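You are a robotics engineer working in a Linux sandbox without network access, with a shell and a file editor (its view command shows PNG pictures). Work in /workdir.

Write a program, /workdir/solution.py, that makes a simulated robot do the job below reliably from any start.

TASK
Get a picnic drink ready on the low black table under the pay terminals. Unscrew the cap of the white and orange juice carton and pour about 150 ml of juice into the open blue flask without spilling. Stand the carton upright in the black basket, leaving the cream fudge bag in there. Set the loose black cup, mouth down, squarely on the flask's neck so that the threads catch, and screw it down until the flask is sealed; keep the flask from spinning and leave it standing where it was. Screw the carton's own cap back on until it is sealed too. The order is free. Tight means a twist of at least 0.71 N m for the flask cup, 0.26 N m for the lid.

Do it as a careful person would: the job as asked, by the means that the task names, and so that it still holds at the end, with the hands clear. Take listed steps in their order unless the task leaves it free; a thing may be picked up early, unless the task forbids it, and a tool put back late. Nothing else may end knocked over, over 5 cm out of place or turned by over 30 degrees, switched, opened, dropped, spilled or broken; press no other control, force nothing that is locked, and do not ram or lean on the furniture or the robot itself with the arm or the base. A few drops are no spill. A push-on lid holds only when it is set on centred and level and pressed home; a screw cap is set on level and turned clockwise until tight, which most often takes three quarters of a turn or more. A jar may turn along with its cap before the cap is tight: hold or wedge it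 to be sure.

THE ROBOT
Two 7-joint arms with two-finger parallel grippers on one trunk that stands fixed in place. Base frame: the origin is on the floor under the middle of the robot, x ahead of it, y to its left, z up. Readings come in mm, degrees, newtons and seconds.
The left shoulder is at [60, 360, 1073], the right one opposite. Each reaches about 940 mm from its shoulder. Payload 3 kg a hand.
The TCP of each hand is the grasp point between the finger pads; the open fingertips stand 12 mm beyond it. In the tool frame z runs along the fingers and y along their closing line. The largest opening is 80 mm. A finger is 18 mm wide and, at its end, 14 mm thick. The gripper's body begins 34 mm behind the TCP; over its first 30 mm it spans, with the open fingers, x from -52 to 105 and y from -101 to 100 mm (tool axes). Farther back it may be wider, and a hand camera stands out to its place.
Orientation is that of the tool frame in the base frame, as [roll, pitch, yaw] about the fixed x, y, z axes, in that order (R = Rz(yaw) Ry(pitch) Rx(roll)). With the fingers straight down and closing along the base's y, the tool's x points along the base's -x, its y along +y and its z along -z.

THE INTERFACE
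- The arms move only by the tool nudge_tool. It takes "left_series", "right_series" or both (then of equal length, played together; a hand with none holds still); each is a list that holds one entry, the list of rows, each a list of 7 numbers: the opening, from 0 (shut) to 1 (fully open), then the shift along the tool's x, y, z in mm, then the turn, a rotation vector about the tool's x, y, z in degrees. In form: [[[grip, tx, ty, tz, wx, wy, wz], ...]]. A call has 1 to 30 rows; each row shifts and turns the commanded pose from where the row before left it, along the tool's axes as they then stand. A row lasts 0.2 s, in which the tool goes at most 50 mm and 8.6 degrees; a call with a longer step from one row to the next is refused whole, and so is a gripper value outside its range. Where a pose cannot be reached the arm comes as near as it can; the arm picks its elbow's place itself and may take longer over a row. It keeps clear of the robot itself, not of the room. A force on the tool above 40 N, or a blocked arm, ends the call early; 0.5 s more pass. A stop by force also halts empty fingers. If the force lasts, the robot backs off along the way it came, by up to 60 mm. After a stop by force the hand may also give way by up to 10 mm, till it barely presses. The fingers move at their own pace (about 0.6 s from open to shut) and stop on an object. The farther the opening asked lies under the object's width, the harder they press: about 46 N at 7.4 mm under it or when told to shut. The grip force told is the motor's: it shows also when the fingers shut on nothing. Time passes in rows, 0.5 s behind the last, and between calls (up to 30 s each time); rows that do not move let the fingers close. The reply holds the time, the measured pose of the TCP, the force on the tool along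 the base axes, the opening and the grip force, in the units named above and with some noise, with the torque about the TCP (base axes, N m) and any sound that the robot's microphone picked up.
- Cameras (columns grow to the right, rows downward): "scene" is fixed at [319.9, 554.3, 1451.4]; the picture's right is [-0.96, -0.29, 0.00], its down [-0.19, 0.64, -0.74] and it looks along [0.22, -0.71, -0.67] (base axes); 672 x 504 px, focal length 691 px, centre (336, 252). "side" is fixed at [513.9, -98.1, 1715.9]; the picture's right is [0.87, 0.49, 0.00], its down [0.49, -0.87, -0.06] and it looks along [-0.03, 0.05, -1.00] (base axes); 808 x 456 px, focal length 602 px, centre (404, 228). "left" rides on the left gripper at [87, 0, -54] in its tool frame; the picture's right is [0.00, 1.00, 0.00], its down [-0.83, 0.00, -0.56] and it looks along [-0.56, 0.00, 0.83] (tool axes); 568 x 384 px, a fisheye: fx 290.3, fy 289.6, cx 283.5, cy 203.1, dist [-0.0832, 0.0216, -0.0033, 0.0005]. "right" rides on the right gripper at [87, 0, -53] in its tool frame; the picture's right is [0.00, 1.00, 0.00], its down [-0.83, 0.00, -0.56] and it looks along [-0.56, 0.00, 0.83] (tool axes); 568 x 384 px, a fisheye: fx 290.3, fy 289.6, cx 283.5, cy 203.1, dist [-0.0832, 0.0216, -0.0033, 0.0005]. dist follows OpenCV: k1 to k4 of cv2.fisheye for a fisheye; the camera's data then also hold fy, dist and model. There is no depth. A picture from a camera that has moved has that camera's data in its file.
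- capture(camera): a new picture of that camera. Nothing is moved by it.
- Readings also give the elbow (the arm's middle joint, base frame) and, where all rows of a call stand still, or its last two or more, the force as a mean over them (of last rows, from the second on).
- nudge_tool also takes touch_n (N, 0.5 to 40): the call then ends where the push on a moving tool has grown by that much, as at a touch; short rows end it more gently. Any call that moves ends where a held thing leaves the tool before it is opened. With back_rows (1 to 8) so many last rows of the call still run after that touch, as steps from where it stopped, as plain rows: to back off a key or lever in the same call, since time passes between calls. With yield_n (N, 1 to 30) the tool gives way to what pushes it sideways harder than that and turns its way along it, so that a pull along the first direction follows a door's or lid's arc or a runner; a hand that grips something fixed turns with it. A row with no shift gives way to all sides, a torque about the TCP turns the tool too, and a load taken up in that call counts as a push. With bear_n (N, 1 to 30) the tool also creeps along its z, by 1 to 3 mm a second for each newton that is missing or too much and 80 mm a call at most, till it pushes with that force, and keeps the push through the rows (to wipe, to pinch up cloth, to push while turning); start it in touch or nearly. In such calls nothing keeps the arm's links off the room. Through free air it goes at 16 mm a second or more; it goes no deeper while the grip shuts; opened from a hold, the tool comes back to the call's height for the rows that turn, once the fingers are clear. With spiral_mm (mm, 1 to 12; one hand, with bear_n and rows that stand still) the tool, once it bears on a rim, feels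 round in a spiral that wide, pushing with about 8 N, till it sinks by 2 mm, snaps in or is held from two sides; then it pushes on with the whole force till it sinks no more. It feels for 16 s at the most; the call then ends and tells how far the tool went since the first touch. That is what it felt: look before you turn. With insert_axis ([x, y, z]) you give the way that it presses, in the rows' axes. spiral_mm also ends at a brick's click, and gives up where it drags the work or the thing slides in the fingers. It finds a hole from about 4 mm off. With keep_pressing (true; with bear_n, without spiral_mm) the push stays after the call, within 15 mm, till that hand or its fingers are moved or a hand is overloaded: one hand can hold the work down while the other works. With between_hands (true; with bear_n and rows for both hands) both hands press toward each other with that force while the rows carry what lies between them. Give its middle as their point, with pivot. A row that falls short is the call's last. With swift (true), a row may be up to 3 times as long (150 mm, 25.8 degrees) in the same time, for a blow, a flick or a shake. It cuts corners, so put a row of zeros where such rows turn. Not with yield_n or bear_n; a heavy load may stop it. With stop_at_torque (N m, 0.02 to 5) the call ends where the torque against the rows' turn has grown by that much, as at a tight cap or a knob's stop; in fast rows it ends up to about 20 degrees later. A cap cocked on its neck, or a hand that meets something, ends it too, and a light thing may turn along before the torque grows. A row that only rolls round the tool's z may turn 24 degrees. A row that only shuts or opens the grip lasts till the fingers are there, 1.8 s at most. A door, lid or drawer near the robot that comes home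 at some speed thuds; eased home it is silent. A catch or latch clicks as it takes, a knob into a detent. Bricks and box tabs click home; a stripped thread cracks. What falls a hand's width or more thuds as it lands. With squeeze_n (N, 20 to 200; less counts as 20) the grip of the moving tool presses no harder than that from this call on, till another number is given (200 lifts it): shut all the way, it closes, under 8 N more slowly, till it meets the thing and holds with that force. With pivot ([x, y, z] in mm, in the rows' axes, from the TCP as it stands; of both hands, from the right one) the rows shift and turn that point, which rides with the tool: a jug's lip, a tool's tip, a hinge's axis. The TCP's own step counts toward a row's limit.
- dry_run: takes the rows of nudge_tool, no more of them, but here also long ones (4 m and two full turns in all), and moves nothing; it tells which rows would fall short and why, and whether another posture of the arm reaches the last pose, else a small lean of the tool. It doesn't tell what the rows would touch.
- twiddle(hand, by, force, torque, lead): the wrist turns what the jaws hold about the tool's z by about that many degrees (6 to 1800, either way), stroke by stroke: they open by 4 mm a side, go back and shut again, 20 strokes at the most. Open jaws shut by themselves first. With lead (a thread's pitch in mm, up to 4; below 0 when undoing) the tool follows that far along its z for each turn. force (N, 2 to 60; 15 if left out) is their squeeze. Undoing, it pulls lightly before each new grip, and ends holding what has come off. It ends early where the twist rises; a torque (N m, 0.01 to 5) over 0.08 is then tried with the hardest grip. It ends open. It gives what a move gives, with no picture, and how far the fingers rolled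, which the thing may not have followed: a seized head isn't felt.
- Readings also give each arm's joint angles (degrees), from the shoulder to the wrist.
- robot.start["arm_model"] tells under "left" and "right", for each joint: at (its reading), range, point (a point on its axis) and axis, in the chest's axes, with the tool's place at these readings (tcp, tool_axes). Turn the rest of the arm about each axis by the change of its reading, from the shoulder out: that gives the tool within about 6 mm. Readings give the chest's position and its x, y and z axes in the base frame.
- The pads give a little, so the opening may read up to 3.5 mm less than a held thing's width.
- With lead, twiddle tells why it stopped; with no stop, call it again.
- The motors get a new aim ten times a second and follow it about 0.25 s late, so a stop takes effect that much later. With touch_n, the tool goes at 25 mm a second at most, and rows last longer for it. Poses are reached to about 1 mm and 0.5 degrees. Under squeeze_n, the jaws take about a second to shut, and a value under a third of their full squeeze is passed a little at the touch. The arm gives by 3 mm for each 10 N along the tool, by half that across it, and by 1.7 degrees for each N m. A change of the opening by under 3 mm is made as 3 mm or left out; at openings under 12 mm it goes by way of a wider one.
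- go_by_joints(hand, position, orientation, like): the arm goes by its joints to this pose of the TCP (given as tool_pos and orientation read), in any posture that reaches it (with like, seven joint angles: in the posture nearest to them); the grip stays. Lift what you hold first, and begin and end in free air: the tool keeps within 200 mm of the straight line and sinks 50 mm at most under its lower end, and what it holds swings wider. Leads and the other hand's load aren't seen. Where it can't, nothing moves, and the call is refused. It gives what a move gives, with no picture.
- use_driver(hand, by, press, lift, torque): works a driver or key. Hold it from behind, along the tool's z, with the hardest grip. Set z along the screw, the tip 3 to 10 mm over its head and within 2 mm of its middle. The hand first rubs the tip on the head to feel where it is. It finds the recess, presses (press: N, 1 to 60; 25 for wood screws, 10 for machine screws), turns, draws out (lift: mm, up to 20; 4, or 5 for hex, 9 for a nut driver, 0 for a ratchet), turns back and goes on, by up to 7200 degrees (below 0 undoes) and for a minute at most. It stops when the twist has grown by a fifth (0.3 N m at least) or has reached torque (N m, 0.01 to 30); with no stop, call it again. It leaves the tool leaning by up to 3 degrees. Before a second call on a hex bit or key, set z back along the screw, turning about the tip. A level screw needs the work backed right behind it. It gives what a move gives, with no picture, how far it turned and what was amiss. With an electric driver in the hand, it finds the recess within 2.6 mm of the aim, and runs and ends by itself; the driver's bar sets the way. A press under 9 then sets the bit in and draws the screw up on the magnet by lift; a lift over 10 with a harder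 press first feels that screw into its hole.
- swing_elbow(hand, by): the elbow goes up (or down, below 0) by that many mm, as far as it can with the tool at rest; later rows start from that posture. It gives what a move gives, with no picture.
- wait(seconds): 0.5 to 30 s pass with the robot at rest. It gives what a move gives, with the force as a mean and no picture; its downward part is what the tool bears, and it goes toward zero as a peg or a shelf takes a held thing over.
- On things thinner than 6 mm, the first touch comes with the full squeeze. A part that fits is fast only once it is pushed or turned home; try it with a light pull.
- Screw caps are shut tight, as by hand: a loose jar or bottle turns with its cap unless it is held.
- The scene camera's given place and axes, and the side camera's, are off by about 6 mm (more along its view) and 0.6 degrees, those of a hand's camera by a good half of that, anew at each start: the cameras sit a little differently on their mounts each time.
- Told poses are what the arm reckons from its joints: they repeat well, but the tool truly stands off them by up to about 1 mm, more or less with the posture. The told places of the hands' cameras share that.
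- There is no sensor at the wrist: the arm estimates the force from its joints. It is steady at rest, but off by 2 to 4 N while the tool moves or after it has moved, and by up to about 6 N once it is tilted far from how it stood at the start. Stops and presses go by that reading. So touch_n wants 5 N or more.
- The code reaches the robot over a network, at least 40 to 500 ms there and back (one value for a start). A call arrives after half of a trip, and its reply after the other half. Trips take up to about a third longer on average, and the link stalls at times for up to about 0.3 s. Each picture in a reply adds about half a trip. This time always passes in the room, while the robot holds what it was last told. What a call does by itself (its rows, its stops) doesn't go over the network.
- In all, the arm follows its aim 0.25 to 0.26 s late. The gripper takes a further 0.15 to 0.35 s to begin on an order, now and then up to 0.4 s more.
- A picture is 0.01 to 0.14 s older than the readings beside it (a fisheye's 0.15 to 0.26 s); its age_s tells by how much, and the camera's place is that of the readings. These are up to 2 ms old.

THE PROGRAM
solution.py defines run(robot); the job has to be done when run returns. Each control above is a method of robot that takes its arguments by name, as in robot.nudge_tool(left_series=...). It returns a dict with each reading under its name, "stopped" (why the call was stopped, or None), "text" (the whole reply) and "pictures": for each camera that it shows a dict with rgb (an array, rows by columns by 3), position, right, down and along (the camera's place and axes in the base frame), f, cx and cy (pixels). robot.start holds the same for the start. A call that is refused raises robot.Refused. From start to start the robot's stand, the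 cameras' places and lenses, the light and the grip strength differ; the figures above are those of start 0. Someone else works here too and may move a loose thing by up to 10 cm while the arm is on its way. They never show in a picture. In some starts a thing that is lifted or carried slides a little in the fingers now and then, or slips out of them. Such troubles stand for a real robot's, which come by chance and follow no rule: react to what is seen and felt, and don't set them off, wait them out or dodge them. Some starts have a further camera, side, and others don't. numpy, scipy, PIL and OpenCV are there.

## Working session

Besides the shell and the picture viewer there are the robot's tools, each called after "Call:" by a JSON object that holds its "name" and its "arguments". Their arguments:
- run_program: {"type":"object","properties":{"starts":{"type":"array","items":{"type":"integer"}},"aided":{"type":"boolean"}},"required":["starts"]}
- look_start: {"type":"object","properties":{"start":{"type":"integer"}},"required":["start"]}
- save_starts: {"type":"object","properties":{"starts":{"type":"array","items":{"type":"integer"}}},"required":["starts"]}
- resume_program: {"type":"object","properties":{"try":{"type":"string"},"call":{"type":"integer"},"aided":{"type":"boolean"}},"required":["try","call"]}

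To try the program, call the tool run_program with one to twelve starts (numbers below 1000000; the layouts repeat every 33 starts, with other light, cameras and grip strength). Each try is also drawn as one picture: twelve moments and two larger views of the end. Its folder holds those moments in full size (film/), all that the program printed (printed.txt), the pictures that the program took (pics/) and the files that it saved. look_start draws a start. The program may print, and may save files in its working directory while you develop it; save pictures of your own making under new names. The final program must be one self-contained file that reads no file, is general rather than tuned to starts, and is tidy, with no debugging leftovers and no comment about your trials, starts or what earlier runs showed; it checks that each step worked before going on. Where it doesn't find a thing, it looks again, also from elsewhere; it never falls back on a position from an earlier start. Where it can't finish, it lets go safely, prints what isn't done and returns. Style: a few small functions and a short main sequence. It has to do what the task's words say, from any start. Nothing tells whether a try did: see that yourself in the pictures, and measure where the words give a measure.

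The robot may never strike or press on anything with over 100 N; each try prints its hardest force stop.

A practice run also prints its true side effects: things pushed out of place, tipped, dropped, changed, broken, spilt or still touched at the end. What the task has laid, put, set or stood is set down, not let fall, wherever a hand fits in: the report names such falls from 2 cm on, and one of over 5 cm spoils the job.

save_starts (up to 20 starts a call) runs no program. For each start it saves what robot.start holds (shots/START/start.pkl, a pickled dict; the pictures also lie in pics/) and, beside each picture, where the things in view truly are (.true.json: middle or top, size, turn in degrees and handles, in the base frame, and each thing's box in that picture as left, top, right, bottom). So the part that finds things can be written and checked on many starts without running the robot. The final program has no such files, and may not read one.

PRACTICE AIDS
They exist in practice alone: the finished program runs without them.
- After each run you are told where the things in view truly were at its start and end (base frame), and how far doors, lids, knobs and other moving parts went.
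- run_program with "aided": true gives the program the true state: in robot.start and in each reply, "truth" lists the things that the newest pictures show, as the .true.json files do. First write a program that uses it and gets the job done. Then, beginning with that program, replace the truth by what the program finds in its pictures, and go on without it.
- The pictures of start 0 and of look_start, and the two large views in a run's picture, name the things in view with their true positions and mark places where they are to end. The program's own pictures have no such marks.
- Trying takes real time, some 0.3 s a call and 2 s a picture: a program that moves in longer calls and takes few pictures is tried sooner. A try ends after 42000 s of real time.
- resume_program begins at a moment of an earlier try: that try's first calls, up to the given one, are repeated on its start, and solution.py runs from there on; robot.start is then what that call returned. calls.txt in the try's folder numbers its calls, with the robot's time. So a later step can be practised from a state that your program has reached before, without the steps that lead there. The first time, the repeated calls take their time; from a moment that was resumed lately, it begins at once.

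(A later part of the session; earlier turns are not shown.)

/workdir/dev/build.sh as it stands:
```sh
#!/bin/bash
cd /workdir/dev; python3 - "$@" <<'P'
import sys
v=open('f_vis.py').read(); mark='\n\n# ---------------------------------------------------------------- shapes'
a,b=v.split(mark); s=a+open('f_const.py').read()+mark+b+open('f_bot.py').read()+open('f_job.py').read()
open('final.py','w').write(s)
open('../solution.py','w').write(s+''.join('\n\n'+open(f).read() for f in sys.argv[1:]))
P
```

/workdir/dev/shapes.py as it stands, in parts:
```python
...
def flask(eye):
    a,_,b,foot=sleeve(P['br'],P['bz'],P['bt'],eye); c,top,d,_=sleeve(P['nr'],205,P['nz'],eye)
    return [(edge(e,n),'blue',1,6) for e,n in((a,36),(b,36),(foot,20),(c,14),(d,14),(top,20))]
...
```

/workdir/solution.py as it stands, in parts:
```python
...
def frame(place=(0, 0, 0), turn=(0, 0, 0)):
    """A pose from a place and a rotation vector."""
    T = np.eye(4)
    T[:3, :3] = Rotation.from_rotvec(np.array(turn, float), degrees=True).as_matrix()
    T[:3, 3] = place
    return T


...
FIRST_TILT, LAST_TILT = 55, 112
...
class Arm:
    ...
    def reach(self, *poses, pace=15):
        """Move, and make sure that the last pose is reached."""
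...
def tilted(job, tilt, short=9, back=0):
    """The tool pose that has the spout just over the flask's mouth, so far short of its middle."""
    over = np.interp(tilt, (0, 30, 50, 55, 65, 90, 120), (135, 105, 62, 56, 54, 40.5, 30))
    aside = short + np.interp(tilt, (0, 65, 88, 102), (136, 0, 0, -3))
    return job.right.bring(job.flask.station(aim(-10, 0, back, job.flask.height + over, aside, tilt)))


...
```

View /workdir/dev/pour015b.png

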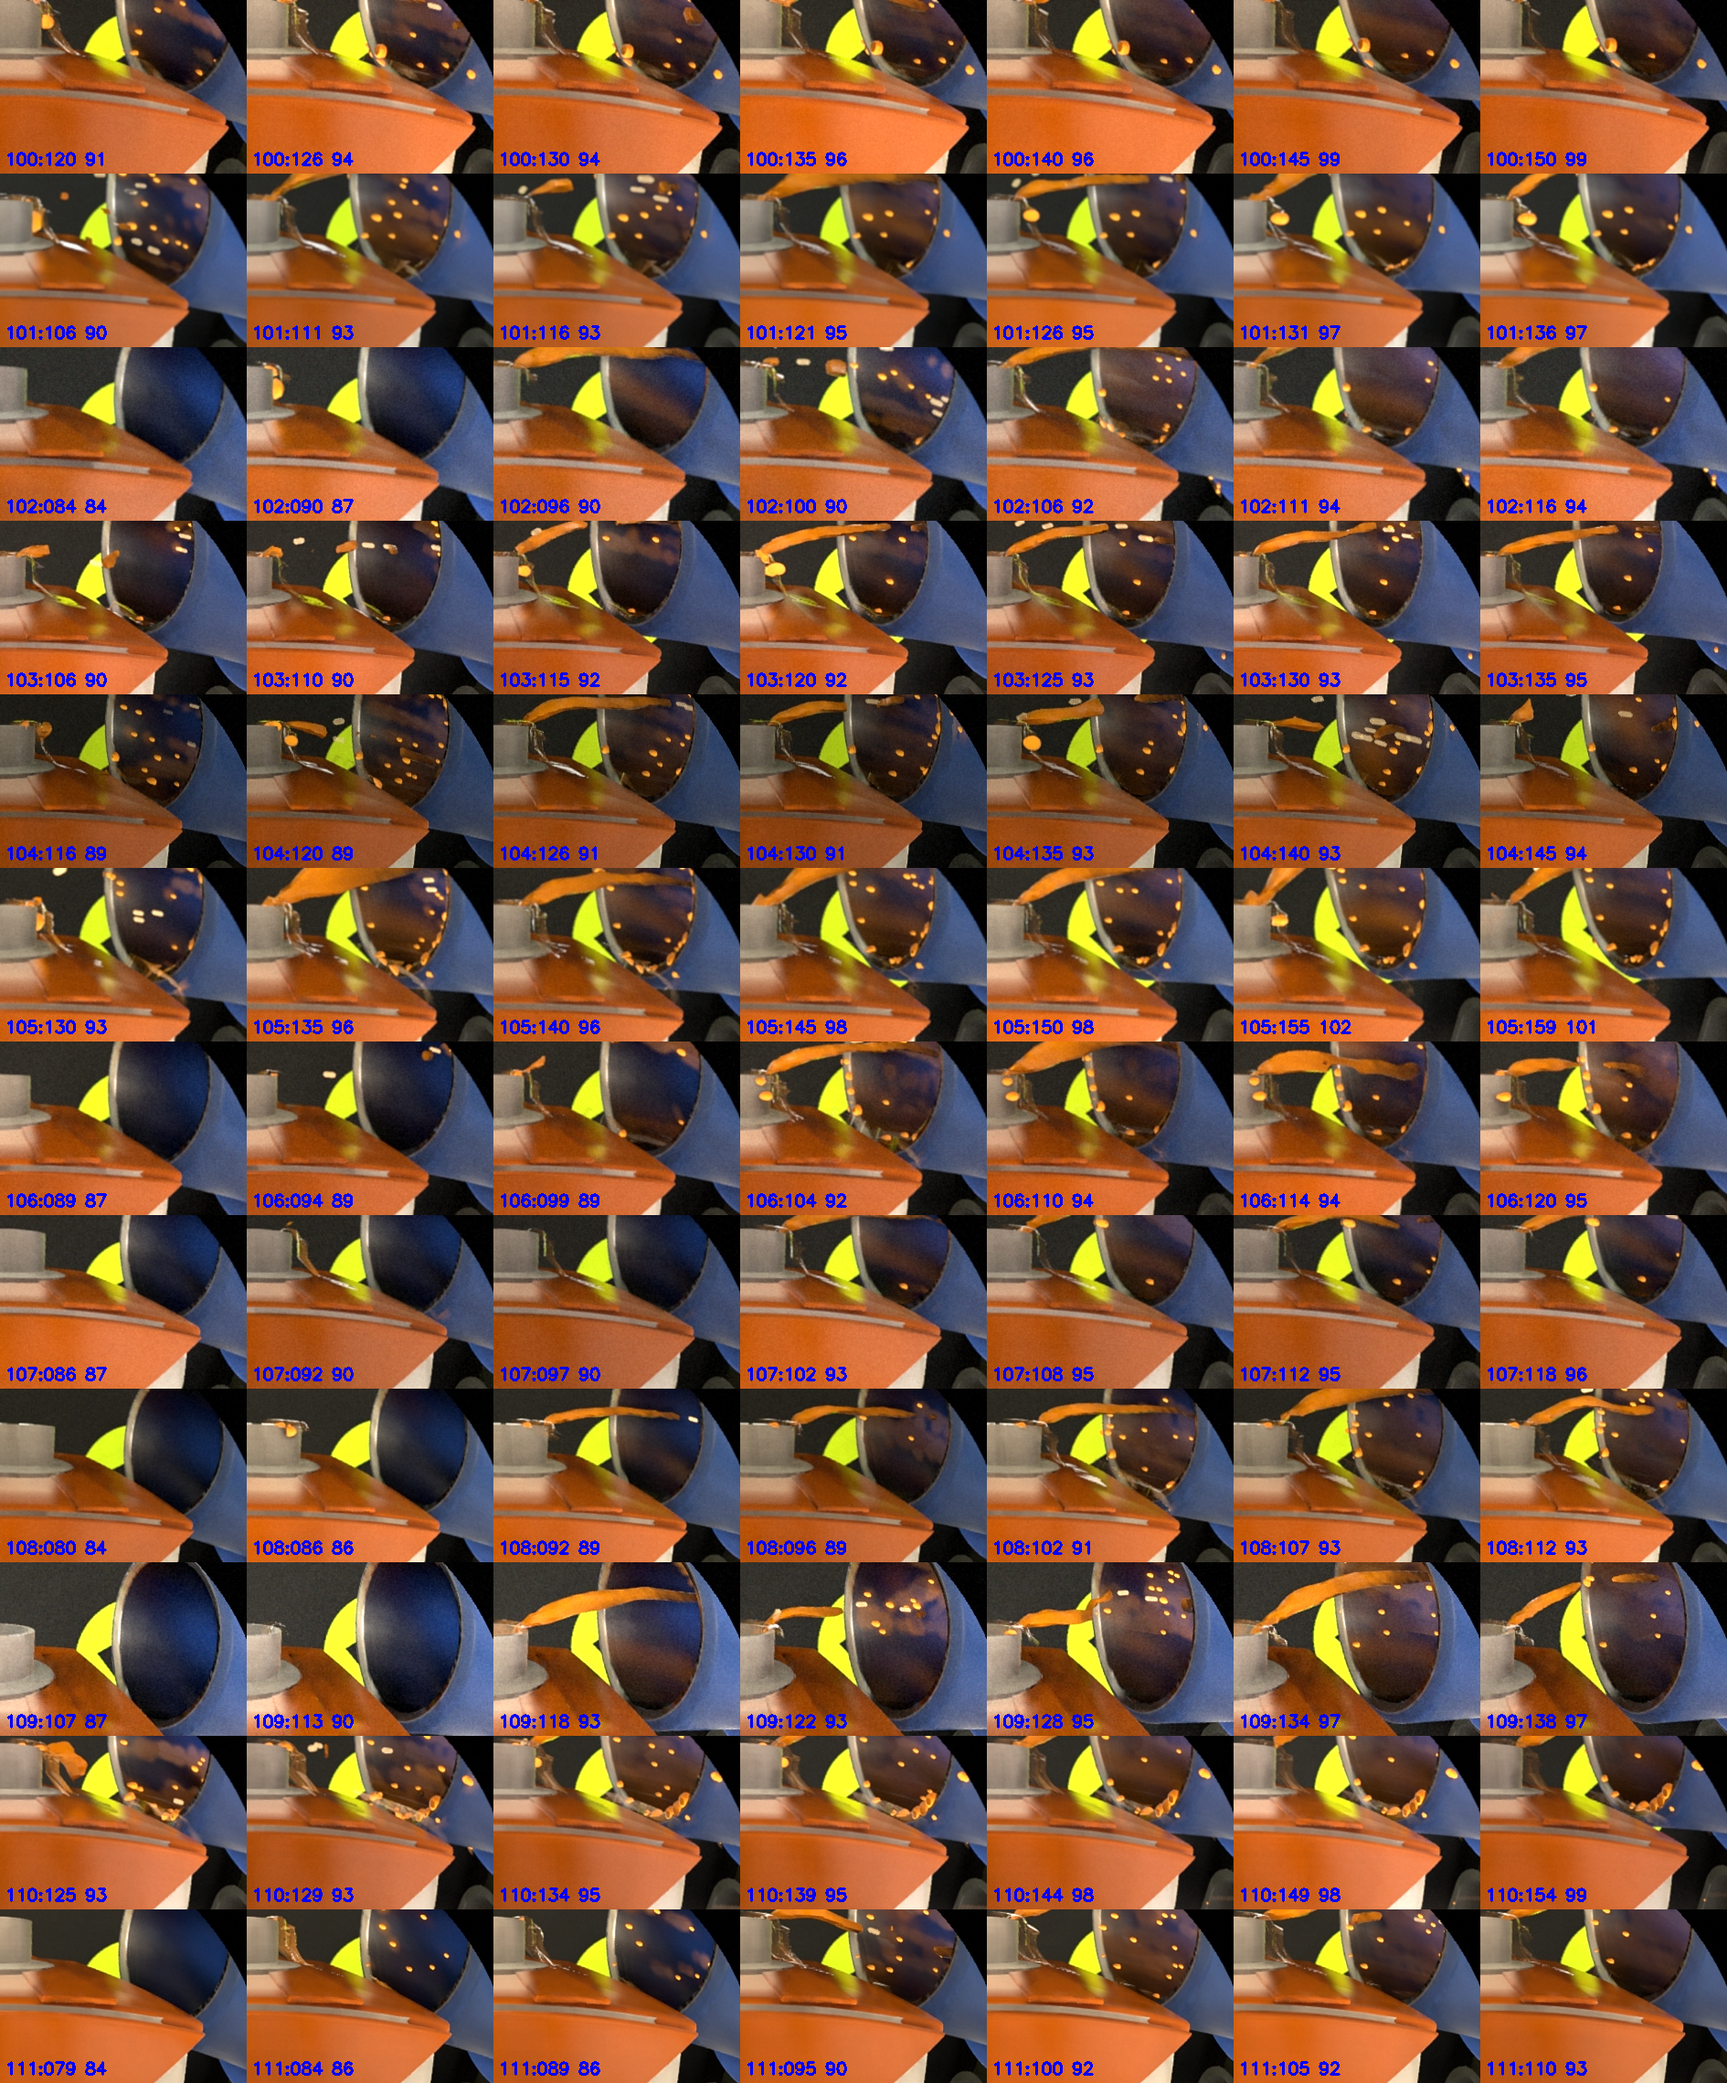

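```bash
cd /workdir/dev; cat x_cal.py; cp final.py old/final_015.py; ./build.sh x_log.py x_cal.py
```

```text
# ---- calibration: at some starts pour beside the flask and stop
_run = run; _meter2 = meter_out
def run(robot):
    global meter_out, STEPS
    if round(robot.start['right_tool_pos'][0]) in (522, 464, 572, 615, 459):
        def meter_out(job):
            job.flask.pose = frame(turn=-10 * Z) @ frame((-80, -10, 0)) @ frame(turn=10 * Z) @ job.flask.pose
            job.right.reach(tilted(job, FIRST_TILT))
            return _meter2(job)
        STEPS = STEPS[:3]
    _run(robot)
```

```bash
cd /workdir/dev; cat > x_cal.py <<'P'
# ---- calibration: pour beside the flask and stop
_meter2 = meter_out
def meter_out(job):
    job.flask.pose = frame(turn=-10 * Z) @ frame((-80, -10, 0)) @ frame(turn=10 * Z) @ job.flask.pose
    job.right.reach(tilted(job, FIRST_TILT))
    return _meter2(job)
STEPS = STEPS[:3]
P
./build.sh x_log.py x_cal.py; python3 -c "import ast;ast.parse(open('../solution.py').read())" && tail -9 ../solution.py
```

```text
# ---- calibration: pour beside the flask and stop
_meter2 = meter_out
def meter_out(job):
    job.flask.pose = frame(turn=-10 * Z) @ frame((-80, -10, 0)) @ frame(turn=10 * Z) @ job.flask.pose
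    job.right.reach(tilted(job, FIRST_TILT))
    return _meter2(job)
STEPS = STEPS[:3]
```

Call:
{"name": "run_program", "arguments": {"starts": [100,101,102,103,104,105,106,107,108,109,110,111], "aided": true}}

```text
start 100: the program ran to its end; ended at 169 s after 134 calls; force stops 0; side effects: spilled 197 ml or g; open juice is still touched; open juice/cap is still touched; something was spilt; picture: runs/016_start100/film.png
truly, at the start (base frame, mm): juice carton middle [570.0, 180.0, 672.0], turned 180.0 degrees; vacuum flask middle [619.0, -95.0, 682.0], turned 180.0 degrees; black plastic basket top [693.0, 106.0, 558.0], turned -101.0 degrees; left terminal finish key middle [616.0, -161.0, 1010.0], slid to -0.0 (shut 0.0, open 3.0); left terminal remove key middle [625.0, -133.0, 1010.0], slid to -0.0 (shut 0.0, open 3.0); left terminal cancel key middle [634.0, -106.0, 1010.0], slid to -0.0 (shut 0.0, open 3.0); right terminal cancel key middle [531.0, -419.0, 1010.0], slid to -0.0 (shut 0.0, open 3.0); right terminal remove key middle [521.0, -447.0, 1010.0], slid to -0.0 (shut 0.0, open 3.0); right terminal finish key middle [512.0, -474.0, 1010.0], slid to -0.0 (shut 0.0, open 3.0); lid middle [570.0, 180.0, 787.0], turned 180.0 degrees
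truly, at the end (base frame, mm): juice carton middle [507.0, 66.0, 826.0], turned 170.0 degrees; vacuum flask middle [619.0, -95.0, 682.0], turned 180.0 degrees; black plastic basket top [693.0, 106.0, 558.0], turned -101.0 degrees; lid middle [684.0, 395.0, 923.0], turned 37.0 degrees; left terminal cancel key middle [634.0, -106.0, 1010.0], slid to -0.0 (shut 0.0, open 3.0); left terminal remove key middle [625.0, -133.0, 1010.0], slid to -0.0 (shut 0.0, open 3.0); flask cup middle [517.0, -50.0, 589.0], turned 180.0 degrees; left terminal finish key middle [616.0, -161.0, 1010.0], slid to -0.0 (shut 0.0, open 3.0); fudge bag middle [681.0, 29.0, 604.0], turned -99.0 degrees; laminated offer sheet middle [612.0, 55.0, 555.0], turned -101.0 degrees; black plastic basket middle [693.0, 106.0, 598.0], turned -105.0 degrees; grey resident card middle [610.0, 830.0, 920.0], turned -90.0 degrees
truly, parts that move: left terminal finish key slides from 0 (shut) to 3 (open) mm: -0 at the start, -0 to -0 on the way, -0 at the end; left terminal remove key slides from 0 (shut) to 3 (open) mm: -0 at the start, -0 to -0 on the way, -0 at the end; left terminal cancel key slides from 0 (shut) to 3 (open) mm: -0 at the start, -0 to -0 on the way, -0 at the end; right terminal cancel key slides from 0 (shut) to 3 (open) mm: -0 at the start, -0 to -0 on the way, -0 at the end; right terminal remove key slides from 0 (shut) to 3 (open) mm: -0 at the start, -0 to -0 on the way, -0 at the end; right terminal finish key slides from 0 (shut) to 3 (open) mm: -0 at the start, -0 to -0 on the way, -0 at the end
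poured 150
Poured about 150 ml.
Done: the juice is in the flask, the carton is in the basket, and both are sealed.

start 101: the program ran to its end; ended at 186 s after 139 calls; force stops 0; side effects: spilled 163 ml or g; open juice is still touched; open juice/cap is still touched; something was spilt; picture: runs/016_start101/film.png
truly, at the start (base frame, mm): juice carton middle [570.0, 130.0, 672.0], turned 180.0 degrees; vacuum flask middle [619.0, -145.0, 682.0], turned 180.0 degrees; black plastic basket top [693.0, 56.0, 558.0], turned -101.0 degrees; left terminal finish key middle [616.0, -211.0, 1010.0], slid to -0.0 (shut 0.0, open 3.0); left terminal remove key middle [625.0, -183.0, 1010.0], slid to -0.0 (shut 0.0, open 3.0); left terminal cancel key middle [634.0, -156.0, 1010.0], slid to -0.0 (shut 0.0, open 3.0); right terminal cancel key middle [531.0, -469.0, 1010.0], slid to -0.0 (shut 0.0, open 3.0); right terminal remove key middle [521.0, -497.0, 1010.0], slid to -0.0 (shut 0.0, open 3.0); lid middle [570.0, 130.0, 787.0], turned 180.0 degrees; right terminal finish key middle [512.0, -524.0, 1010.0], slid to -0.0 (shut 0.0, open 3.0)
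truly, at the end (base frame, mm): juice carton middle [507.0, 16.0, 826.0], turned 170.0 degrees; vacuum flask middle [619.0, -145.0, 682.0], turned -180.0 degrees; black plastic basket top [693.0, 56.0, 558.0], turned -101.0 degrees; lid middle [673.0, 344.0, 923.0], turned 39.0 degrees; left terminal cancel key middle [634.0, -156.0, 1010.0], slid to -0.0 (shut 0.0, open 3.0); left terminal remove key middle [625.0, -183.0, 1010.0], slid to -0.0 (shut 0.0, open 3.0); flask cup middle [516.0, -99.0, 589.0], turned -178.0 degrees; left terminal finish key middle [616.0, -211.0, 1010.0], slid to -0.0 (shut 0.0, open 3.0); fudge bag middle [681.0, -21.0, 604.0], turned -99.0 degrees; laminated offer sheet middle [607.0, 9.0, 555.0], turned -99.0 degrees; black plastic basket middle [693.0, 56.0, 598.0], turned -105.0 degrees; grey resident card middle [610.0, 780.0, 920.0], turned -90.0 degrees
truly, parts that move: left terminal finish key slides from 0 (shut) to 3 (open) mm: -0 at the start, -0 to -0 on the way, -0 at the end; left terminal remove key slides from 0 (shut) to 3 (open) mm: -0 at the start, -0 to -0 on the way, -0 at the end; left terminal cancel key slides from 0 (shut) to 3 (open) mm: -0 at the start, -0 to -0 on the way, -0 at the end; right terminal cancel key slides from 0 (shut) to 3 (open) mm: -0 at the start, -0 to -0 on the way, -0 at the end; right terminal remove key slides from 0 (shut) to 3 (open) mm: -0 at the start, -0 to -0 on the way, -0 at the end; right terminal finish key slides from 0 (shut) to 3 (open) mm: -0 at the start, -0 to -0 on the way, -0 at the end
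Once more: the carton slipped out of the fingers.
poured 150
Poured about 150 ml.
Done: the juice is in the flask, the carton is in the basket, and both are sealed.

start 102: the program ran to its end; ended at 161 s after 103 calls; force stops 0; side effects: spilled 144 ml or g; open juice is still touched; open juice/cap is still touched; something was spilt; picture: runs/016_start102/film.png
truly, at the start (base frame, mm): juice carton middle [570.0, 80.0, 672.0], turned 180.0 degrees; vacuum flask middle [619.0, -195.0, 682.0], turned 180.0 degrees; black plastic basket top [693.0, 6.0, 558.0], turned -101.0 degrees; left terminal finish key middle [616.0, -261.0, 1010.0], slid to -0.0 (shut 0.0, open 3.0); left terminal remove key middle [625.0, -233.0, 1010.0], slid to -0.0 (shut 0.0, open 3.0); left terminal cancel key middle [634.0, -206.0, 1010.0], slid to -0.0 (shut 0.0, open 3.0); right terminal cancel key middle [531.0, -519.0, 1010.0], slid to -0.0 (shut 0.0, open 3.0); right terminal remove key middle [521.0, -547.0, 1010.0], slid to -0.0 (shut 0.0, open 3.0); lid middle [570.0, 80.0, 787.0], turned 180.0 degrees; right terminal finish key middle [512.0, -574.0, 1010.0], slid to -0.0 (shut 0.0, open 3.0)
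truly, at the end (base frame, mm): juice carton middle [506.0, -33.0, 827.0], turned 170.0 degrees; vacuum flask middle [619.0, -195.0, 682.0], turned 180.0 degrees; black plastic basket top [693.0, 6.0, 558.0], turned -101.0 degrees; lid middle [679.0, 293.0, 924.0], turned 41.0 degrees; left terminal cancel key middle [634.0, -206.0, 1010.0], slid to -0.0 (shut 0.0, open 3.0); left terminal remove key middle [625.0, -233.0, 1010.0], slid to -0.0 (shut 0.0, open 3.0); flask cup middle [517.0, -150.0, 589.0], turned 180.0 degrees; left terminal finish key middle [616.0, -261.0, 1010.0], slid to -0.0 (shut 0.0, open 3.0); fudge bag middle [681.0, -71.0, 604.0], turned -99.0 degrees; laminated offer sheet middle [612.0, -45.0, 555.0], turned -101.0 degrees; black plastic basket middle [693.0, 6.0, 598.0], turned -105.0 degrees
truly, parts that move: left terminal finish key slides from 0 (shut) to 3 (open) mm: -0 at the start, -0 to -0 on the way, -0 at the end; left terminal remove key slides from 0 (shut) to 3 (open) mm: -0 at the start, -0 to -0 on the way, -0 at the end; left terminal cancel key slides from 0 (shut) to 3 (open) mm: -0 at the start, -0 to -0 on the way, -0 at the end; right terminal cancel key slides from 0 (shut) to 3 (open) mm: -0 at the start, -0 to -0 on the way, -0 at the end; right terminal remove key slides from 0 (shut) to 3 (open) mm: -0 at the start, -0 to -0 on the way, -0 at the end; right terminal finish key slides from 0 (shut) to 3 (open) mm: -0 at the start, -0 to -0 on the way, -0 at the end
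poured 150
Poured about 150 ml.
Done: the juice is in the flask, the carton is in the basket, and both are sealed.

start 103: the program ran to its end; ended at 161 s after 123 calls; force stops 0; side effects: spilled 146 ml or g; open juice is still touched; open juice/cap is still touched; something was spilt; picture: runs/016_start103/film.png
truly, at the start (base frame, mm): juice carton middle [570.0, 180.0, 672.0], turned 180.0 degrees; vacuum flask middle [619.0, -95.0, 682.0], turned 180.0 degrees; black plastic basket top [693.0, 106.0, 558.0], turned -101.0 degrees; left terminal finish key middle [616.0, -161.0, 1010.0], slid to -0.0 (shut 0.0, open 3.0); left terminal remove key middle [625.0, -133.0, 1010.0], slid to -0.0 (shut 0.0, open 3.0); left terminal cancel key middle [634.0, -106.0, 1010.0], slid to -0.0 (shut 0.0, open 3.0); right terminal cancel key middle [531.0, -419.0, 1010.0], slid to -0.0 (shut 0.0, open 3.0); right terminal remove key middle [521.0, -447.0, 1010.0], slid to -0.0 (shut 0.0, open 3.0); right terminal finish key middle [512.0, -474.0, 1010.0], slid to -0.0 (shut 0.0, open 3.0); lid middle [570.0, 180.0, 787.0], turned 180.0 degrees
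truly, at the end (base frame, mm): juice carton middle [507.0, 66.0, 826.0], turned 170.0 degrees; vacuum flask middle [619.0, -95.0, 682.0], turned 180.0 degrees; black plastic basket top [693.0, 106.0, 558.0], turned -101.0 degrees; lid middle [681.0, 393.0, 924.0], turned 41.0 degrees; left terminal cancel key middle [634.0, -106.0, 1010.0], slid to -0.0 (shut 0.0, open 3.0); left terminal remove key middle [625.0, -133.0, 1010.0], slid to -0.0 (shut 0.0, open 3.0); flask cup middle [517.0, -50.0, 589.0], turned 180.0 degrees; left terminal finish key middle [616.0, -161.0, 1010.0], slid to -0.0 (shut 0.0, open 3.0); fudge bag middle [681.0, 29.0, 604.0], turned -99.0 degrees; laminated offer sheet middle [612.0, 55.0, 555.0], turned -101.0 degrees; black plastic basket middle [693.0, 106.0, 598.0], turned -105.0 degrees; grey resident card middle [610.0, 830.0, 920.0], turned -90.0 degrees
truly, parts that move: left terminal finish key slides from 0 (shut) to 3 (open) mm: -0 at the start, -0 to -0 on the way, -0 at the end; left terminal remove key slides from 0 (shut) to 3 (open) mm: -0 at the start, -0 to -0 on the way, -0 at the end; left terminal cancel key slides from 0 (shut) to 3 (open) mm: -0 at the start, -0 to -0 on the way, -0 at the end; right terminal cancel key slides from 0 (shut) to 3 (open) mm: -0 at the start, -0 to -0 on the way, -0 at the end; right terminal remove key slides from 0 (shut) to 3 (open) mm: -0 at the start, -0 to -0 on the way, -0 at the end; right terminal finish key slides from 0 (shut) to 3 (open) mm: -0 at the start, -0 to -0 on the way, -0 at the end
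poured 150
Poured about 150 ml.
Done: the juice is in the flask, the carton is in the basket, and both are sealed.

start 104: the program ran to its end; ended at 159 s after 137 calls; force stops 0; side effects: spilled 148 ml or g; open juice is still touched; open juice/cap is still touched; something was spilt; picture: runs/016_start104/film.png
truly, at the start (base frame, mm): juice carton middle [570.0, 130.0, 672.0], turned 180.0 degrees; vacuum flask middle [619.0, -145.0, 682.0], turned -180.0 degrees; black plastic basket top [693.0, 56.0, 558.0], turned -101.0 degrees; left terminal finish key middle [616.0, -211.0, 1010.0], slid to -0.0 (shut 0.0, open 3.0); left terminal remove key middle [625.0, -183.0, 1010.0], slid to -0.0 (shut 0.0, open 3.0); left terminal cancel key middle [634.0, -156.0, 1010.0], slid to -0.0 (shut 0.0, open 3.0); right terminal cancel key middle [531.0, -469.0, 1010.0], slid to -0.0 (shut 0.0, open 3.0); lid middle [570.0, 130.0, 787.0], turned 180.0 degrees; right terminal remove key middle [522.0, -497.0, 1010.0], slid to -0.0 (shut 0.0, open 3.0); right terminal finish key middle [513.0, -524.0, 1010.0], slid to -0.0 (shut 0.0, open 3.0)
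truly, at the end (base frame, mm): juice carton middle [507.0, 16.0, 827.0], turned 170.0 degrees; vacuum flask middle [619.0, -145.0, 682.0], turned 180.0 degrees; black plastic basket top [693.0, 56.0, 558.0], turned -101.0 degrees; lid middle [676.0, 345.0, 925.0], turned 43.0 degrees; left terminal cancel key middle [634.0, -156.0, 1010.0], slid to -0.0 (shut 0.0, open 3.0); left terminal remove key middle [625.0, -183.0, 1010.0], slid to -0.0 (shut 0.0, open 3.0); flask cup middle [517.0, -100.0, 589.0], turned 180.0 degrees; left terminal finish key middle [616.0, -211.0, 1010.0], slid to -0.0 (shut 0.0, open 3.0); fudge bag middle [681.0, -21.0, 604.0], turned -99.0 degrees; laminated offer sheet middle [612.0, 5.0, 555.0], turned -100.0 degrees; black plastic basket middle [693.0, 56.0, 598.0], turned -105.0 degrees
truly, parts that move: left terminal finish key slides from 0 (shut) to 3 (open) mm: -0 at the start, -0 to -0 on the way, -0 at the end; left terminal remove key slides from 0 (shut) to 3 (open) mm: -0 at the start, -0 to -0 on the way, -0 at the end; left terminal cancel key slides from 0 (shut) to 3 (open) mm: -0 at the start, -0 to -0 on the way, -0 at the end; right terminal cancel key slides from 0 (shut) to 3 (open) mm: -0 at the start, -0 to -0 on the way, -0 at the end; right terminal remove key slides from 0 (shut) to 3 (open) mm: -0 at the start, -0 to -0 on the way, -0 at the end; right terminal finish key slides from 0 (shut) to 3 (open) mm: -0 at the start, -0 to -0 on the way, -0 at the end
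poured 150
Poured about 150 ml.
Done: the juice is in the flask, the carton is in the basket, and both are sealed.

start 105: the program ran to its end; ended at 169 s after 152 calls; force stops 0; side effects: spilled 175 ml or g; open juice is still touched; open juice/cap is still touched; something was spilt; picture: runs/016_start105/film.png
truly, at the start (base frame, mm): juice carton middle [570.0, 80.0, 672.0], turned 180.0 degrees; vacuum flask middle [619.0, -195.0, 682.0], turned 180.0 degrees; black plastic basket top [693.0, 6.0, 558.0], turned -101.0 degrees; left terminal finish key middle [616.0, -261.0, 1010.0], slid to -0.0 (shut 0.0, open 3.0); left terminal remove key middle [625.0, -233.0, 1010.0], slid to -0.0 (shut 0.0, open 3.0); left terminal cancel key middle [634.0, -206.0, 1010.0], slid to -0.0 (shut 0.0, open 3.0); right terminal cancel key middle [531.0, -519.0, 1010.0], slid to -0.0 (shut 0.0, open 3.0); right terminal remove key middle [521.0, -547.0, 1010.0], slid to -0.0 (shut 0.0, open 3.0); right terminal finish key middle [512.0, -574.0, 1010.0], slid to -0.0 (shut 0.0, open 3.0); lid middle [570.0, 80.0, 787.0], turned 180.0 degrees
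truly, at the end (base frame, mm): juice carton middle [506.0, -33.0, 826.0], turned 170.0 degrees; vacuum flask middle [619.0, -195.0, 682.0], turned 180.0 degrees; black plastic basket top [693.0, 6.0, 558.0], turned -101.0 degrees; lid middle [690.0, 296.0, 923.0], turned 42.0 degrees; left terminal cancel key middle [634.0, -206.0, 1010.0], slid to -0.0 (shut 0.0, open 3.0); left terminal remove key middle [625.0, -233.0, 1010.0], slid to -0.0 (shut 0.0, open 3.0); flask cup middle [517.0, -150.0, 589.0], turned 180.0 degrees; left terminal finish key middle [616.0, -261.0, 1010.0], slid to -0.0 (shut 0.0, open 3.0); fudge bag middle [681.0, -71.0, 604.0], turned -99.0 degrees; laminated offer sheet middle [612.0, -45.0, 555.0], turned -101.0 degrees; black plastic basket middle [693.0, 6.0, 598.0], turned -105.0 degrees
truly, parts that move: left terminal finish key slides from 0 (shut) to 3 (open) mm: -0 at the start, -0 to -0 on the way, -0 at the end; left terminal remove key slides from 0 (shut) to 3 (open) mm: -0 at the start, -0 to -0 on the way, -0 at the end; left terminal cancel key slides from 0 (shut) to 3 (open) mm: -0 at the start, -0 to -0 on the way, -0 at the end; right terminal cancel key slides from 0 (shut) to 3 (open) mm: -0 at the start, -0 to -0 on the way, -0 at the end; right terminal remove key slides from 0 (shut) to 3 (open) mm: -0 at the start, -0 to -0 on the way, -0 at the end; right terminal finish key slides from 0 (shut) to 3 (open) mm: -0 at the start, -0 to -0 on the way, -0 at the end
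poured 150
Poured about 150 ml.
Done: the juice is in the flask, the carton is in the basket, and both are sealed.

start 106: the program ran to its end; ended at 175 s after 109 calls; force stops 0; side effects: spilled 147 ml or g; open juice is still touched; open juice/cap is still touched; something was spilt; picture: runs/016_start106/film.png
truly, at the start (base frame, mm): juice carton middle [570.0, 180.0, 672.0], turned 180.0 degrees; vacuum flask middle [619.0, -95.0, 682.0], turned 180.0 degrees; black plastic basket top [693.0, 106.0, 558.0], turned -101.0 degrees; left terminal finish key middle [616.0, -161.0, 1010.0], slid to -0.0 (shut 0.0, open 3.0); left terminal remove key middle [625.0, -133.0, 1010.0], slid to -0.0 (shut 0.0, open 3.0); left terminal cancel key middle [634.0, -106.0, 1010.0], slid to -0.0 (shut 0.0, open 3.0); right terminal cancel key middle [531.0, -419.0, 1010.0], slid to -0.0 (shut 0.0, open 3.0); right terminal remove key middle [521.0, -447.0, 1010.0], slid to -0.0 (shut 0.0, open 3.0); lid middle [570.0, 180.0, 787.0], turned 180.0 degrees; right terminal finish key middle [512.0, -474.0, 1010.0], slid to -0.0 (shut 0.0, open 3.0)
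truly, at the end (base frame, mm): juice carton middle [507.0, 65.0, 828.0], turned 170.0 degrees; vacuum flask middle [619.0, -95.0, 682.0], turned 180.0 degrees; black plastic basket top [693.0, 106.0, 558.0], turned -101.0 degrees; lid middle [674.0, 394.0, 926.0], turned 45.0 degrees; left terminal cancel key middle [634.0, -106.0, 1010.0], slid to -0.0 (shut 0.0, open 3.0); left terminal remove key middle [625.0, -133.0, 1010.0], slid to -0.0 (shut 0.0, open 3.0); left terminal finish key middle [616.0, -161.0, 1010.0], slid to -0.0 (shut 0.0, open 3.0); flask cup middle [517.0, -50.0, 589.0], turned 180.0 degrees; fudge bag middle [681.0, 29.0, 604.0], turned -99.0 degrees; laminated offer sheet middle [612.0, 55.0, 555.0], turned -101.0 degrees; black plastic basket middle [693.0, 106.0, 598.0], turned -105.0 degrees
truly, parts that move: left terminal finish key slides from 0 (shut) to 3 (open) mm: -0 at the start, -0 to -0 on the way, -0 at the end; left terminal remove key slides from 0 (shut) to 3 (open) mm: -0 at the start, -0 to -0 on the way, -0 at the end; left terminal cancel key slides from 0 (shut) to 3 (open) mm: -0 at the start, -0 to -0 on the way, -0 at the end; right terminal cancel key slides from 0 (shut) to 3 (open) mm: -0 at the start, -0 to -0 on the way, -0 at the end; right terminal remove key slides from 0 (shut) to 3 (open) mm: -0 at the start, -0 to -0 on the way, -0 at the end; right terminal finish key slides from 0 (shut) to 3 (open) mm: -0 at the start, -0 to -0 on the way, -0 at the end
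poured 150
Poured about 150 ml.
Done: the juice is in the flask, the carton is in the basket, and both are sealed.

start 107: the program ran to its end; ended at 178 s after 113 calls; force stops 0; side effects: spilled 186 ml or g; open juice is still touched; open juice/cap is still touched; something was spilt; picture: runs/016_start107/film.png
truly, at the start (base frame, mm): juice carton middle [570.0, 130.0, 672.0], turned 180.0 degrees; vacuum flask middle [619.0, -145.0, 682.0], turned 180.0 degrees; black plastic basket top [693.0, 56.0, 558.0], turned -101.0 degrees; left terminal finish key middle [616.0, -211.0, 1010.0], slid to -0.0 (shut 0.0, open 3.0); left terminal remove key middle [625.0, -183.0, 1010.0], slid to -0.0 (shut 0.0, open 3.0); left terminal cancel key middle [634.0, -156.0, 1010.0], slid to -0.0 (shut 0.0, open 3.0); right terminal cancel key middle [531.0, -469.0, 1010.0], slid to -0.0 (shut 0.0, open 3.0); lid middle [570.0, 130.0, 787.0], turned 180.0 degrees
truly, at the end (base frame, mm): juice carton middle [507.0, 16.0, 827.0], turned 170.0 degrees; vacuum flask middle [619.0, -145.0, 682.0], turned 180.0 degrees; black plastic basket top [693.0, 56.0, 558.0], turned -101.0 degrees; lid middle [676.0, 343.0, 923.0], turned 45.0 degrees; left terminal cancel key middle [634.0, -156.0, 1010.0], slid to -0.0 (shut 0.0, open 3.0); left terminal remove key middle [625.0, -183.0, 1010.0], slid to -0.0 (shut 0.0, open 3.0); flask cup middle [517.0, -100.0, 589.0], turned 180.0 degrees; left terminal finish key middle [616.0, -211.0, 1010.0], slid to -0.0 (shut 0.0, open 3.0); fudge bag middle [681.0, -21.0, 604.0], turned -99.0 degrees; laminated offer sheet middle [612.0, 5.0, 555.0], turned -101.0 degrees; black plastic basket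 middle [693.0, 56.0, 598.0], turned -105.0 degrees
truly, parts that move: left terminal finish key slides from 0 (shut) to 3 (open) mm: -0 at the start, -0 to -0 on the way, -0 at the end; left terminal remove key slides from 0 (shut) to 3 (open) mm: -0 at the start, -0 to -0 on the way, -0 at the end; left terminal cancel key slides from 0 (shut) to 3 (open) mm: -0 at the start, -0 to -0 on the way, -0 at the end; right terminal cancel key slides from 0 (shut) to 3 (open) mm: -0 at the start, -0 to -0 on the way, -0 at the end; right terminal remove key slides from 0 (shut) to 3 (open) mm: -0 at the start, -0 to -0 on the way, -0 at the end; right terminal finish key slides from 0 (shut) to 3 (open) mm: -0 at the start, -0 to -0 on the way, -0 at the end
poured 150
Poured about 150 ml.
Done: the juice is in the flask, the carton is in the basket, and both are sealed.

start 108: the program ran to its end; ended at 167 s after 103 calls; force stops 0; side effects: spilled 152 ml or g; open juice is still touched; open juice/cap is still touched; something was spilt; picture: runs/016_start108/film.png
truly, at the start (base frame, mm): juice carton middle [570.0, 80.0, 672.0], turned 180.0 degrees; vacuum flask middle [619.0, -195.0, 682.0], turned 180.0 degrees; black plastic basket top [693.0, 6.0, 558.0], turned -101.0 degrees; left terminal finish key middle [616.0, -261.0, 1010.0], slid to -0.0 (shut 0.0, open 3.0); left terminal remove key middle [625.0, -233.0, 1010.0], slid to -0.0 (shut 0.0, open 3.0); left terminal cancel key middle [634.0, -206.0, 1010.0], slid to -0.0 (shut 0.0, open 3.0); right terminal cancel key middle [531.0, -519.0, 1010.0], slid to -0.0 (shut 0.0, open 3.0); right terminal remove key middle [521.0, -547.0, 1010.0], slid to -0.0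 (shut 0.0, open 3.0); lid middle [570.0, 80.0, 787.0], turned 180.0 degrees
truly, at the end (base frame, mm): juice carton middle [506.0, -34.0, 828.0], turned 170.0 degrees; vacuum flask middle [619.0, -195.0, 682.0], turned 180.0 degrees; black plastic basket top [693.0, 6.0, 558.0], turned -101.0 degrees; lid middle [675.0, 294.0, 925.0], turned 44.0 degrees; left terminal cancel key middle [634.0, -206.0, 1010.0], slid to -0.0 (shut 0.0, open 3.0); left terminal remove key middle [625.0, -233.0, 1010.0], slid to -0.0 (shut 0.0, open 3.0); left terminal finish key middle [616.0, -261.0, 1010.0], slid to -0.0 (shut 0.0, open 3.0); flask cup middle [517.0, -150.0, 589.0], turned 180.0 degrees; fudge bag middle [681.0, -71.0, 604.0], turned -99.0 degrees; laminated offer sheet middle [612.0, -45.0, 555.0], turned -101.0 degrees; black plastic basket middle [693.0, 6.0, 598.0], turned -105.0 degrees
truly, parts that move: left terminal finish key slides from 0 (shut) to 3 (open) mm: -0 at the start, -0 to -0 on the way, -0 at the end; left terminal remove key slides from 0 (shut) to 3 (open) mm: -0 at the start, -0 to -0 on the way, -0 at the end; left terminal cancel key slides from 0 (shut) to 3 (open) mm: -0 at the start, -0 to -0 on the way, -0 at the end; right terminal cancel key slides from 0 (shut) to 3 (open) mm: -0 at the start, -0 to -0 on the way, -0 at the end; right terminal remove key slides from 0 (shut) to 3 (open) mm: -0 at the start, -0 to -0 on the way, -0 at the end; right terminal finish key slides from 0 (shut) to 3 (open) mm: -0 at the start, -0 to -0 on the way, -0 at the end
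poured 150
Poured about 150 ml.
Done: the juice is in the flask, the carton is in the basket, and both are sealed.

start 109: the program ran to its end; ended at 178 s after 105 calls; force stops 0; side effects: spilled 181 ml or g; open juice is still touched; open juice/cap is still touched; something was spilt; picture: runs/016_start109/film.png
truly, at the start (base frame, mm): juice carton middle [570.0, 180.0, 672.0], turned 180.0 degrees; vacuum flask middle [619.0, -95.0, 682.0], turned 180.0 degrees; black plastic basket top [693.0, 106.0, 558.0], turned -101.0 degrees; left terminal finish key middle [616.0, -161.0, 1010.0], slid to -0.0 (shut 0.0, open 3.0); left terminal remove key middle [625.0, -133.0, 1010.0], slid to -0.0 (shut 0.0, open 3.0); left terminal cancel key middle [634.0, -106.0, 1010.0], slid to -0.0 (shut 0.0, open 3.0); right terminal cancel key middle [531.0, -419.0, 1010.0], slid to -0.0 (shut 0.0, open 3.0); right terminal remove key middle [521.0, -447.0, 1010.0], slid to -0.0 (shut 0.0, open 3.0); right terminal finish key middle [512.0, -474.0, 1010.0], slid to -0.0 (shut 0.0, open 3.0); lid middle [570.0, 180.0, 787.0], turned 180.0 degrees
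truly, at the end (base frame, mm): juice carton middle [506.0, 65.0, 828.0], turned 170.0 degrees; vacuum flask middle [619.0, -95.0, 682.0], turned 180.0 degrees; black plastic basket top [693.0, 106.0, 558.0], turned -101.0 degrees; lid middle [684.0, 396.0, 924.0], turned 43.0 degrees; left terminal cancel key middle [634.0, -106.0, 1010.0], slid to -0.0 (shut 0.0, open 3.0); left terminal remove key middle [625.0, -133.0, 1010.0], slid to -0.0 (shut 0.0, open 3.0); flask cup middle [517.0, -50.0, 589.0], turned 180.0 degrees; left terminal finish key middle [616.0, -161.0, 1010.0], slid to -0.0 (shut 0.0, open 3.0); fudge bag middle [681.0, 29.0, 604.0], turned -99.0 degrees; laminated offer sheet middle [612.0, 55.0, 555.0], turned -101.0 degrees; black plastic basket middle [693.0, 106.0, 598.0], turned -105.0 degrees
truly, parts that move: left terminal finish key slides from 0 (shut) to 3 (open) mm: -0 at the start, -0 to -0 on the way, -0 at the end; left terminal remove key slides from 0 (shut) to 3 (open) mm: -0 at the start, -0 to -0 on the way, -0 at the end; left terminal cancel key slides from 0 (shut) to 3 (open) mm: -0 at the start, -0 to -0 on the way, -0 at the end; right terminal cancel key slides from 0 (shut) to 3 (open) mm: -0 at the start, -0 to -0 on the way, -0 at the end; right terminal remove key slides from 0 (shut) to 3 (open) mm: -0 at the start, -0 to -0 on the way, -0 at the end; right terminal finish key slides from 0 (shut) to 3 (open) mm: -0 at the start, -0 to -0 on the way, -0 at the end
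poured 150
Poured about 150 ml.
Done: the juice is in the flask, the carton is in the basket, and both are sealed.

start 110: the program ran to its end; ended at 168 s after 145 calls; force stops 0; side effects: spilled 166 ml or g; open juice is still touched; open juice/cap is still touched; something was spilt; picture: runs/016_start110/film.png
truly, at the start (base frame, mm): juice carton middle [570.0, 130.0, 672.0], turned -180.0 degrees; vacuum flask middle [619.0, -145.0, 682.0], turned -180.0 degrees; black plastic basket top [693.0, 56.0, 558.0], turned -101.0 degrees; left terminal finish key middle [616.0, -211.0, 1010.0], slid to -0.0 (shut 0.0, open 3.0); left terminal remove key middle [625.0, -183.0, 1010.0], slid to -0.0 (shut 0.0, open 3.0); left terminal cancel key middle [634.0, -156.0, 1010.0], slid to -0.0 (shut 0.0, open 3.0); right terminal cancel key middle [531.0, -469.0, 1010.0], slid to -0.0 (shut 0.0, open 3.0); right terminal remove key middle [522.0, -497.0, 1010.0], slid to -0.0 (shut 0.0, open 3.0); right terminal finish key middle [513.0, -524.0, 1010.0], slid to -0.0 (shut 0.0, open 3.0); lid middle [570.0, 130.0, 787.0], turned -180.0 degrees
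truly, at the end (base frame, mm): juice carton middle [505.0, 18.0, 826.0], turned 170.0 degrees; vacuum flask middle [619.0, -145.0, 682.0], turned 180.0 degrees; black plastic basket top [693.0, 56.0, 558.0], turned -101.0 degrees; lid middle [681.0, 345.0, 924.0], turned 44.0 degrees; left terminal cancel key middle [634.0, -156.0, 1010.0], slid to -0.0 (shut 0.0, open 3.0); left terminal remove key middle [625.0, -183.0, 1010.0], slid to -0.0 (shut 0.0, open 3.0); flask cup middle [517.0, -100.0, 589.0], turned 180.0 degrees; left terminal finish key middle [616.0, -211.0, 1010.0], slid to -0.0 (shut 0.0, open 3.0); fudge bag middle [681.0, -21.0, 604.0], turned -99.0 degrees; laminated offer sheet middle [612.0, 5.0, 555.0], turned -101.0 degrees; black plastic basket middle [693.0, 56.0, 598.0], turned -105.0 degrees; grey resident card middle [610.0, 780.0, 920.0], turned -90.0 degrees
truly, parts that move: left terminal finish key slides from 0 (shut) to 3 (open) mm: -0 at the start, -0 to -0 on the way, -0 at the end; left terminal remove key slides from 0 (shut) to 3 (open) mm: -0 at the start, -0 to -0 on the way, -0 at the end; left terminal cancel key slides from 0 (shut) to 3 (open) mm: -0 at the start, -0 to -0 on the way, -0 at the end; right terminal cancel key slides from 0 (shut) to 3 (open) mm: -0 at the start, -0 to -0 on the way, -0 at the end; right terminal remove key slides from 0 (shut) to 3 (open) mm: -0 at the start, -0 to -0 on the way, -0 at the end; right terminal finish key slides from 0 (shut) to 3 (open) mm: -0 at the start, -0 to -0 on the way, -0 at the end
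poured 150
Poured about 150 ml.
Done: the juice is in the flask, the carton is in the basket, and both are sealed.

start 111: the program ran to its end; ended at 166 s after 101 calls; force stops 0; side effects: spilled 158 ml or g; open juice is still touched; open juice/cap is still touched; something was spilt; picture: runs/016_start111/film.png
truly, at the start (base frame, mm): juice carton middle [570.0, 80.0, 672.0], turned 180.0 degrees; vacuum flask middle [619.0, -195.0, 682.0], turned 180.0 degrees; black plastic basket top [693.0, 6.0, 558.0], turned -101.0 degrees; left terminal finish key middle [616.0, -261.0, 1010.0], slid to -0.0 (shut 0.0, open 3.0); left terminal remove key middle [625.0, -233.0, 1010.0], slid to -0.0 (shut 0.0, open 3.0); left terminal cancel key middle [634.0, -206.0, 1010.0], slid to -0.0 (shut 0.0, open 3.0); right terminal cancel key middle [531.0, -519.0, 1010.0], slid to -0.0 (shut 0.0, open 3.0); lid middle [570.0, 80.0, 787.0], turned 180.0 degrees; right terminal remove key middle [521.0, -547.0, 1010.0], slid to -0.0 (shut 0.0, open 3.0)
truly, at the end (base frame, mm): juice carton middle [506.0, -35.0, 827.0], turned 170.0 degrees; vacuum flask middle [619.0, -195.0, 682.0], turned 180.0 degrees; black plastic basket top [693.0, 6.0, 558.0], turned -101.0 degrees; lid middle [675.0, 296.0, 925.0], turned 43.0 degrees; left terminal cancel key middle [634.0, -206.0, 1010.0], slid to -0.0 (shut 0.0, open 3.0); left terminal remove key middle [625.0, -233.0, 1010.0], slid to -0.0 (shut 0.0, open 3.0); flask cup middle [517.0, -150.0, 589.0], turned 180.0 degrees; left terminal finish key middle [616.0, -261.0, 1010.0], slid to -0.0 (shut 0.0, open 3.0); fudge bag middle [681.0, -71.0, 604.0], turned -99.0 degrees;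 laminated offer sheet middle [612.0, -45.0, 555.0], turned -101.0 degrees; black plastic basket middle [693.0, 6.0, 598.0], turned -105.0 degrees; grey resident card middle [610.0, 730.0, 920.0], turned -90.0 degrees
truly, parts that move: left terminal finish key slides from 0 (shut) to 3 (open) mm: -0 at the start, -0 to -0 on the way, -0 at the end; left terminal remove key slides from 0 (shut) to 3 (open) mm: -0 at the start, -0 to -0 on the way, -0 at the end; left terminal cancel key slides from 0 (shut) to 3 (open) mm: -0 at the start, -0 to -0 on the way, -0 at the end; right terminal cancel key slides from 0 (shut) to 3 (open) mm: -0 at the start, -0 to -0 on the way, -0 at the end; right terminal remove key slides from 0 (shut) to 3 (open) mm: -0 at the start, -0 to -0 on the way, -0 at the end
poured 150
Poured about 150 ml.
Done: the juice is in the flask, the carton is in the basket, and both are sealed.
```

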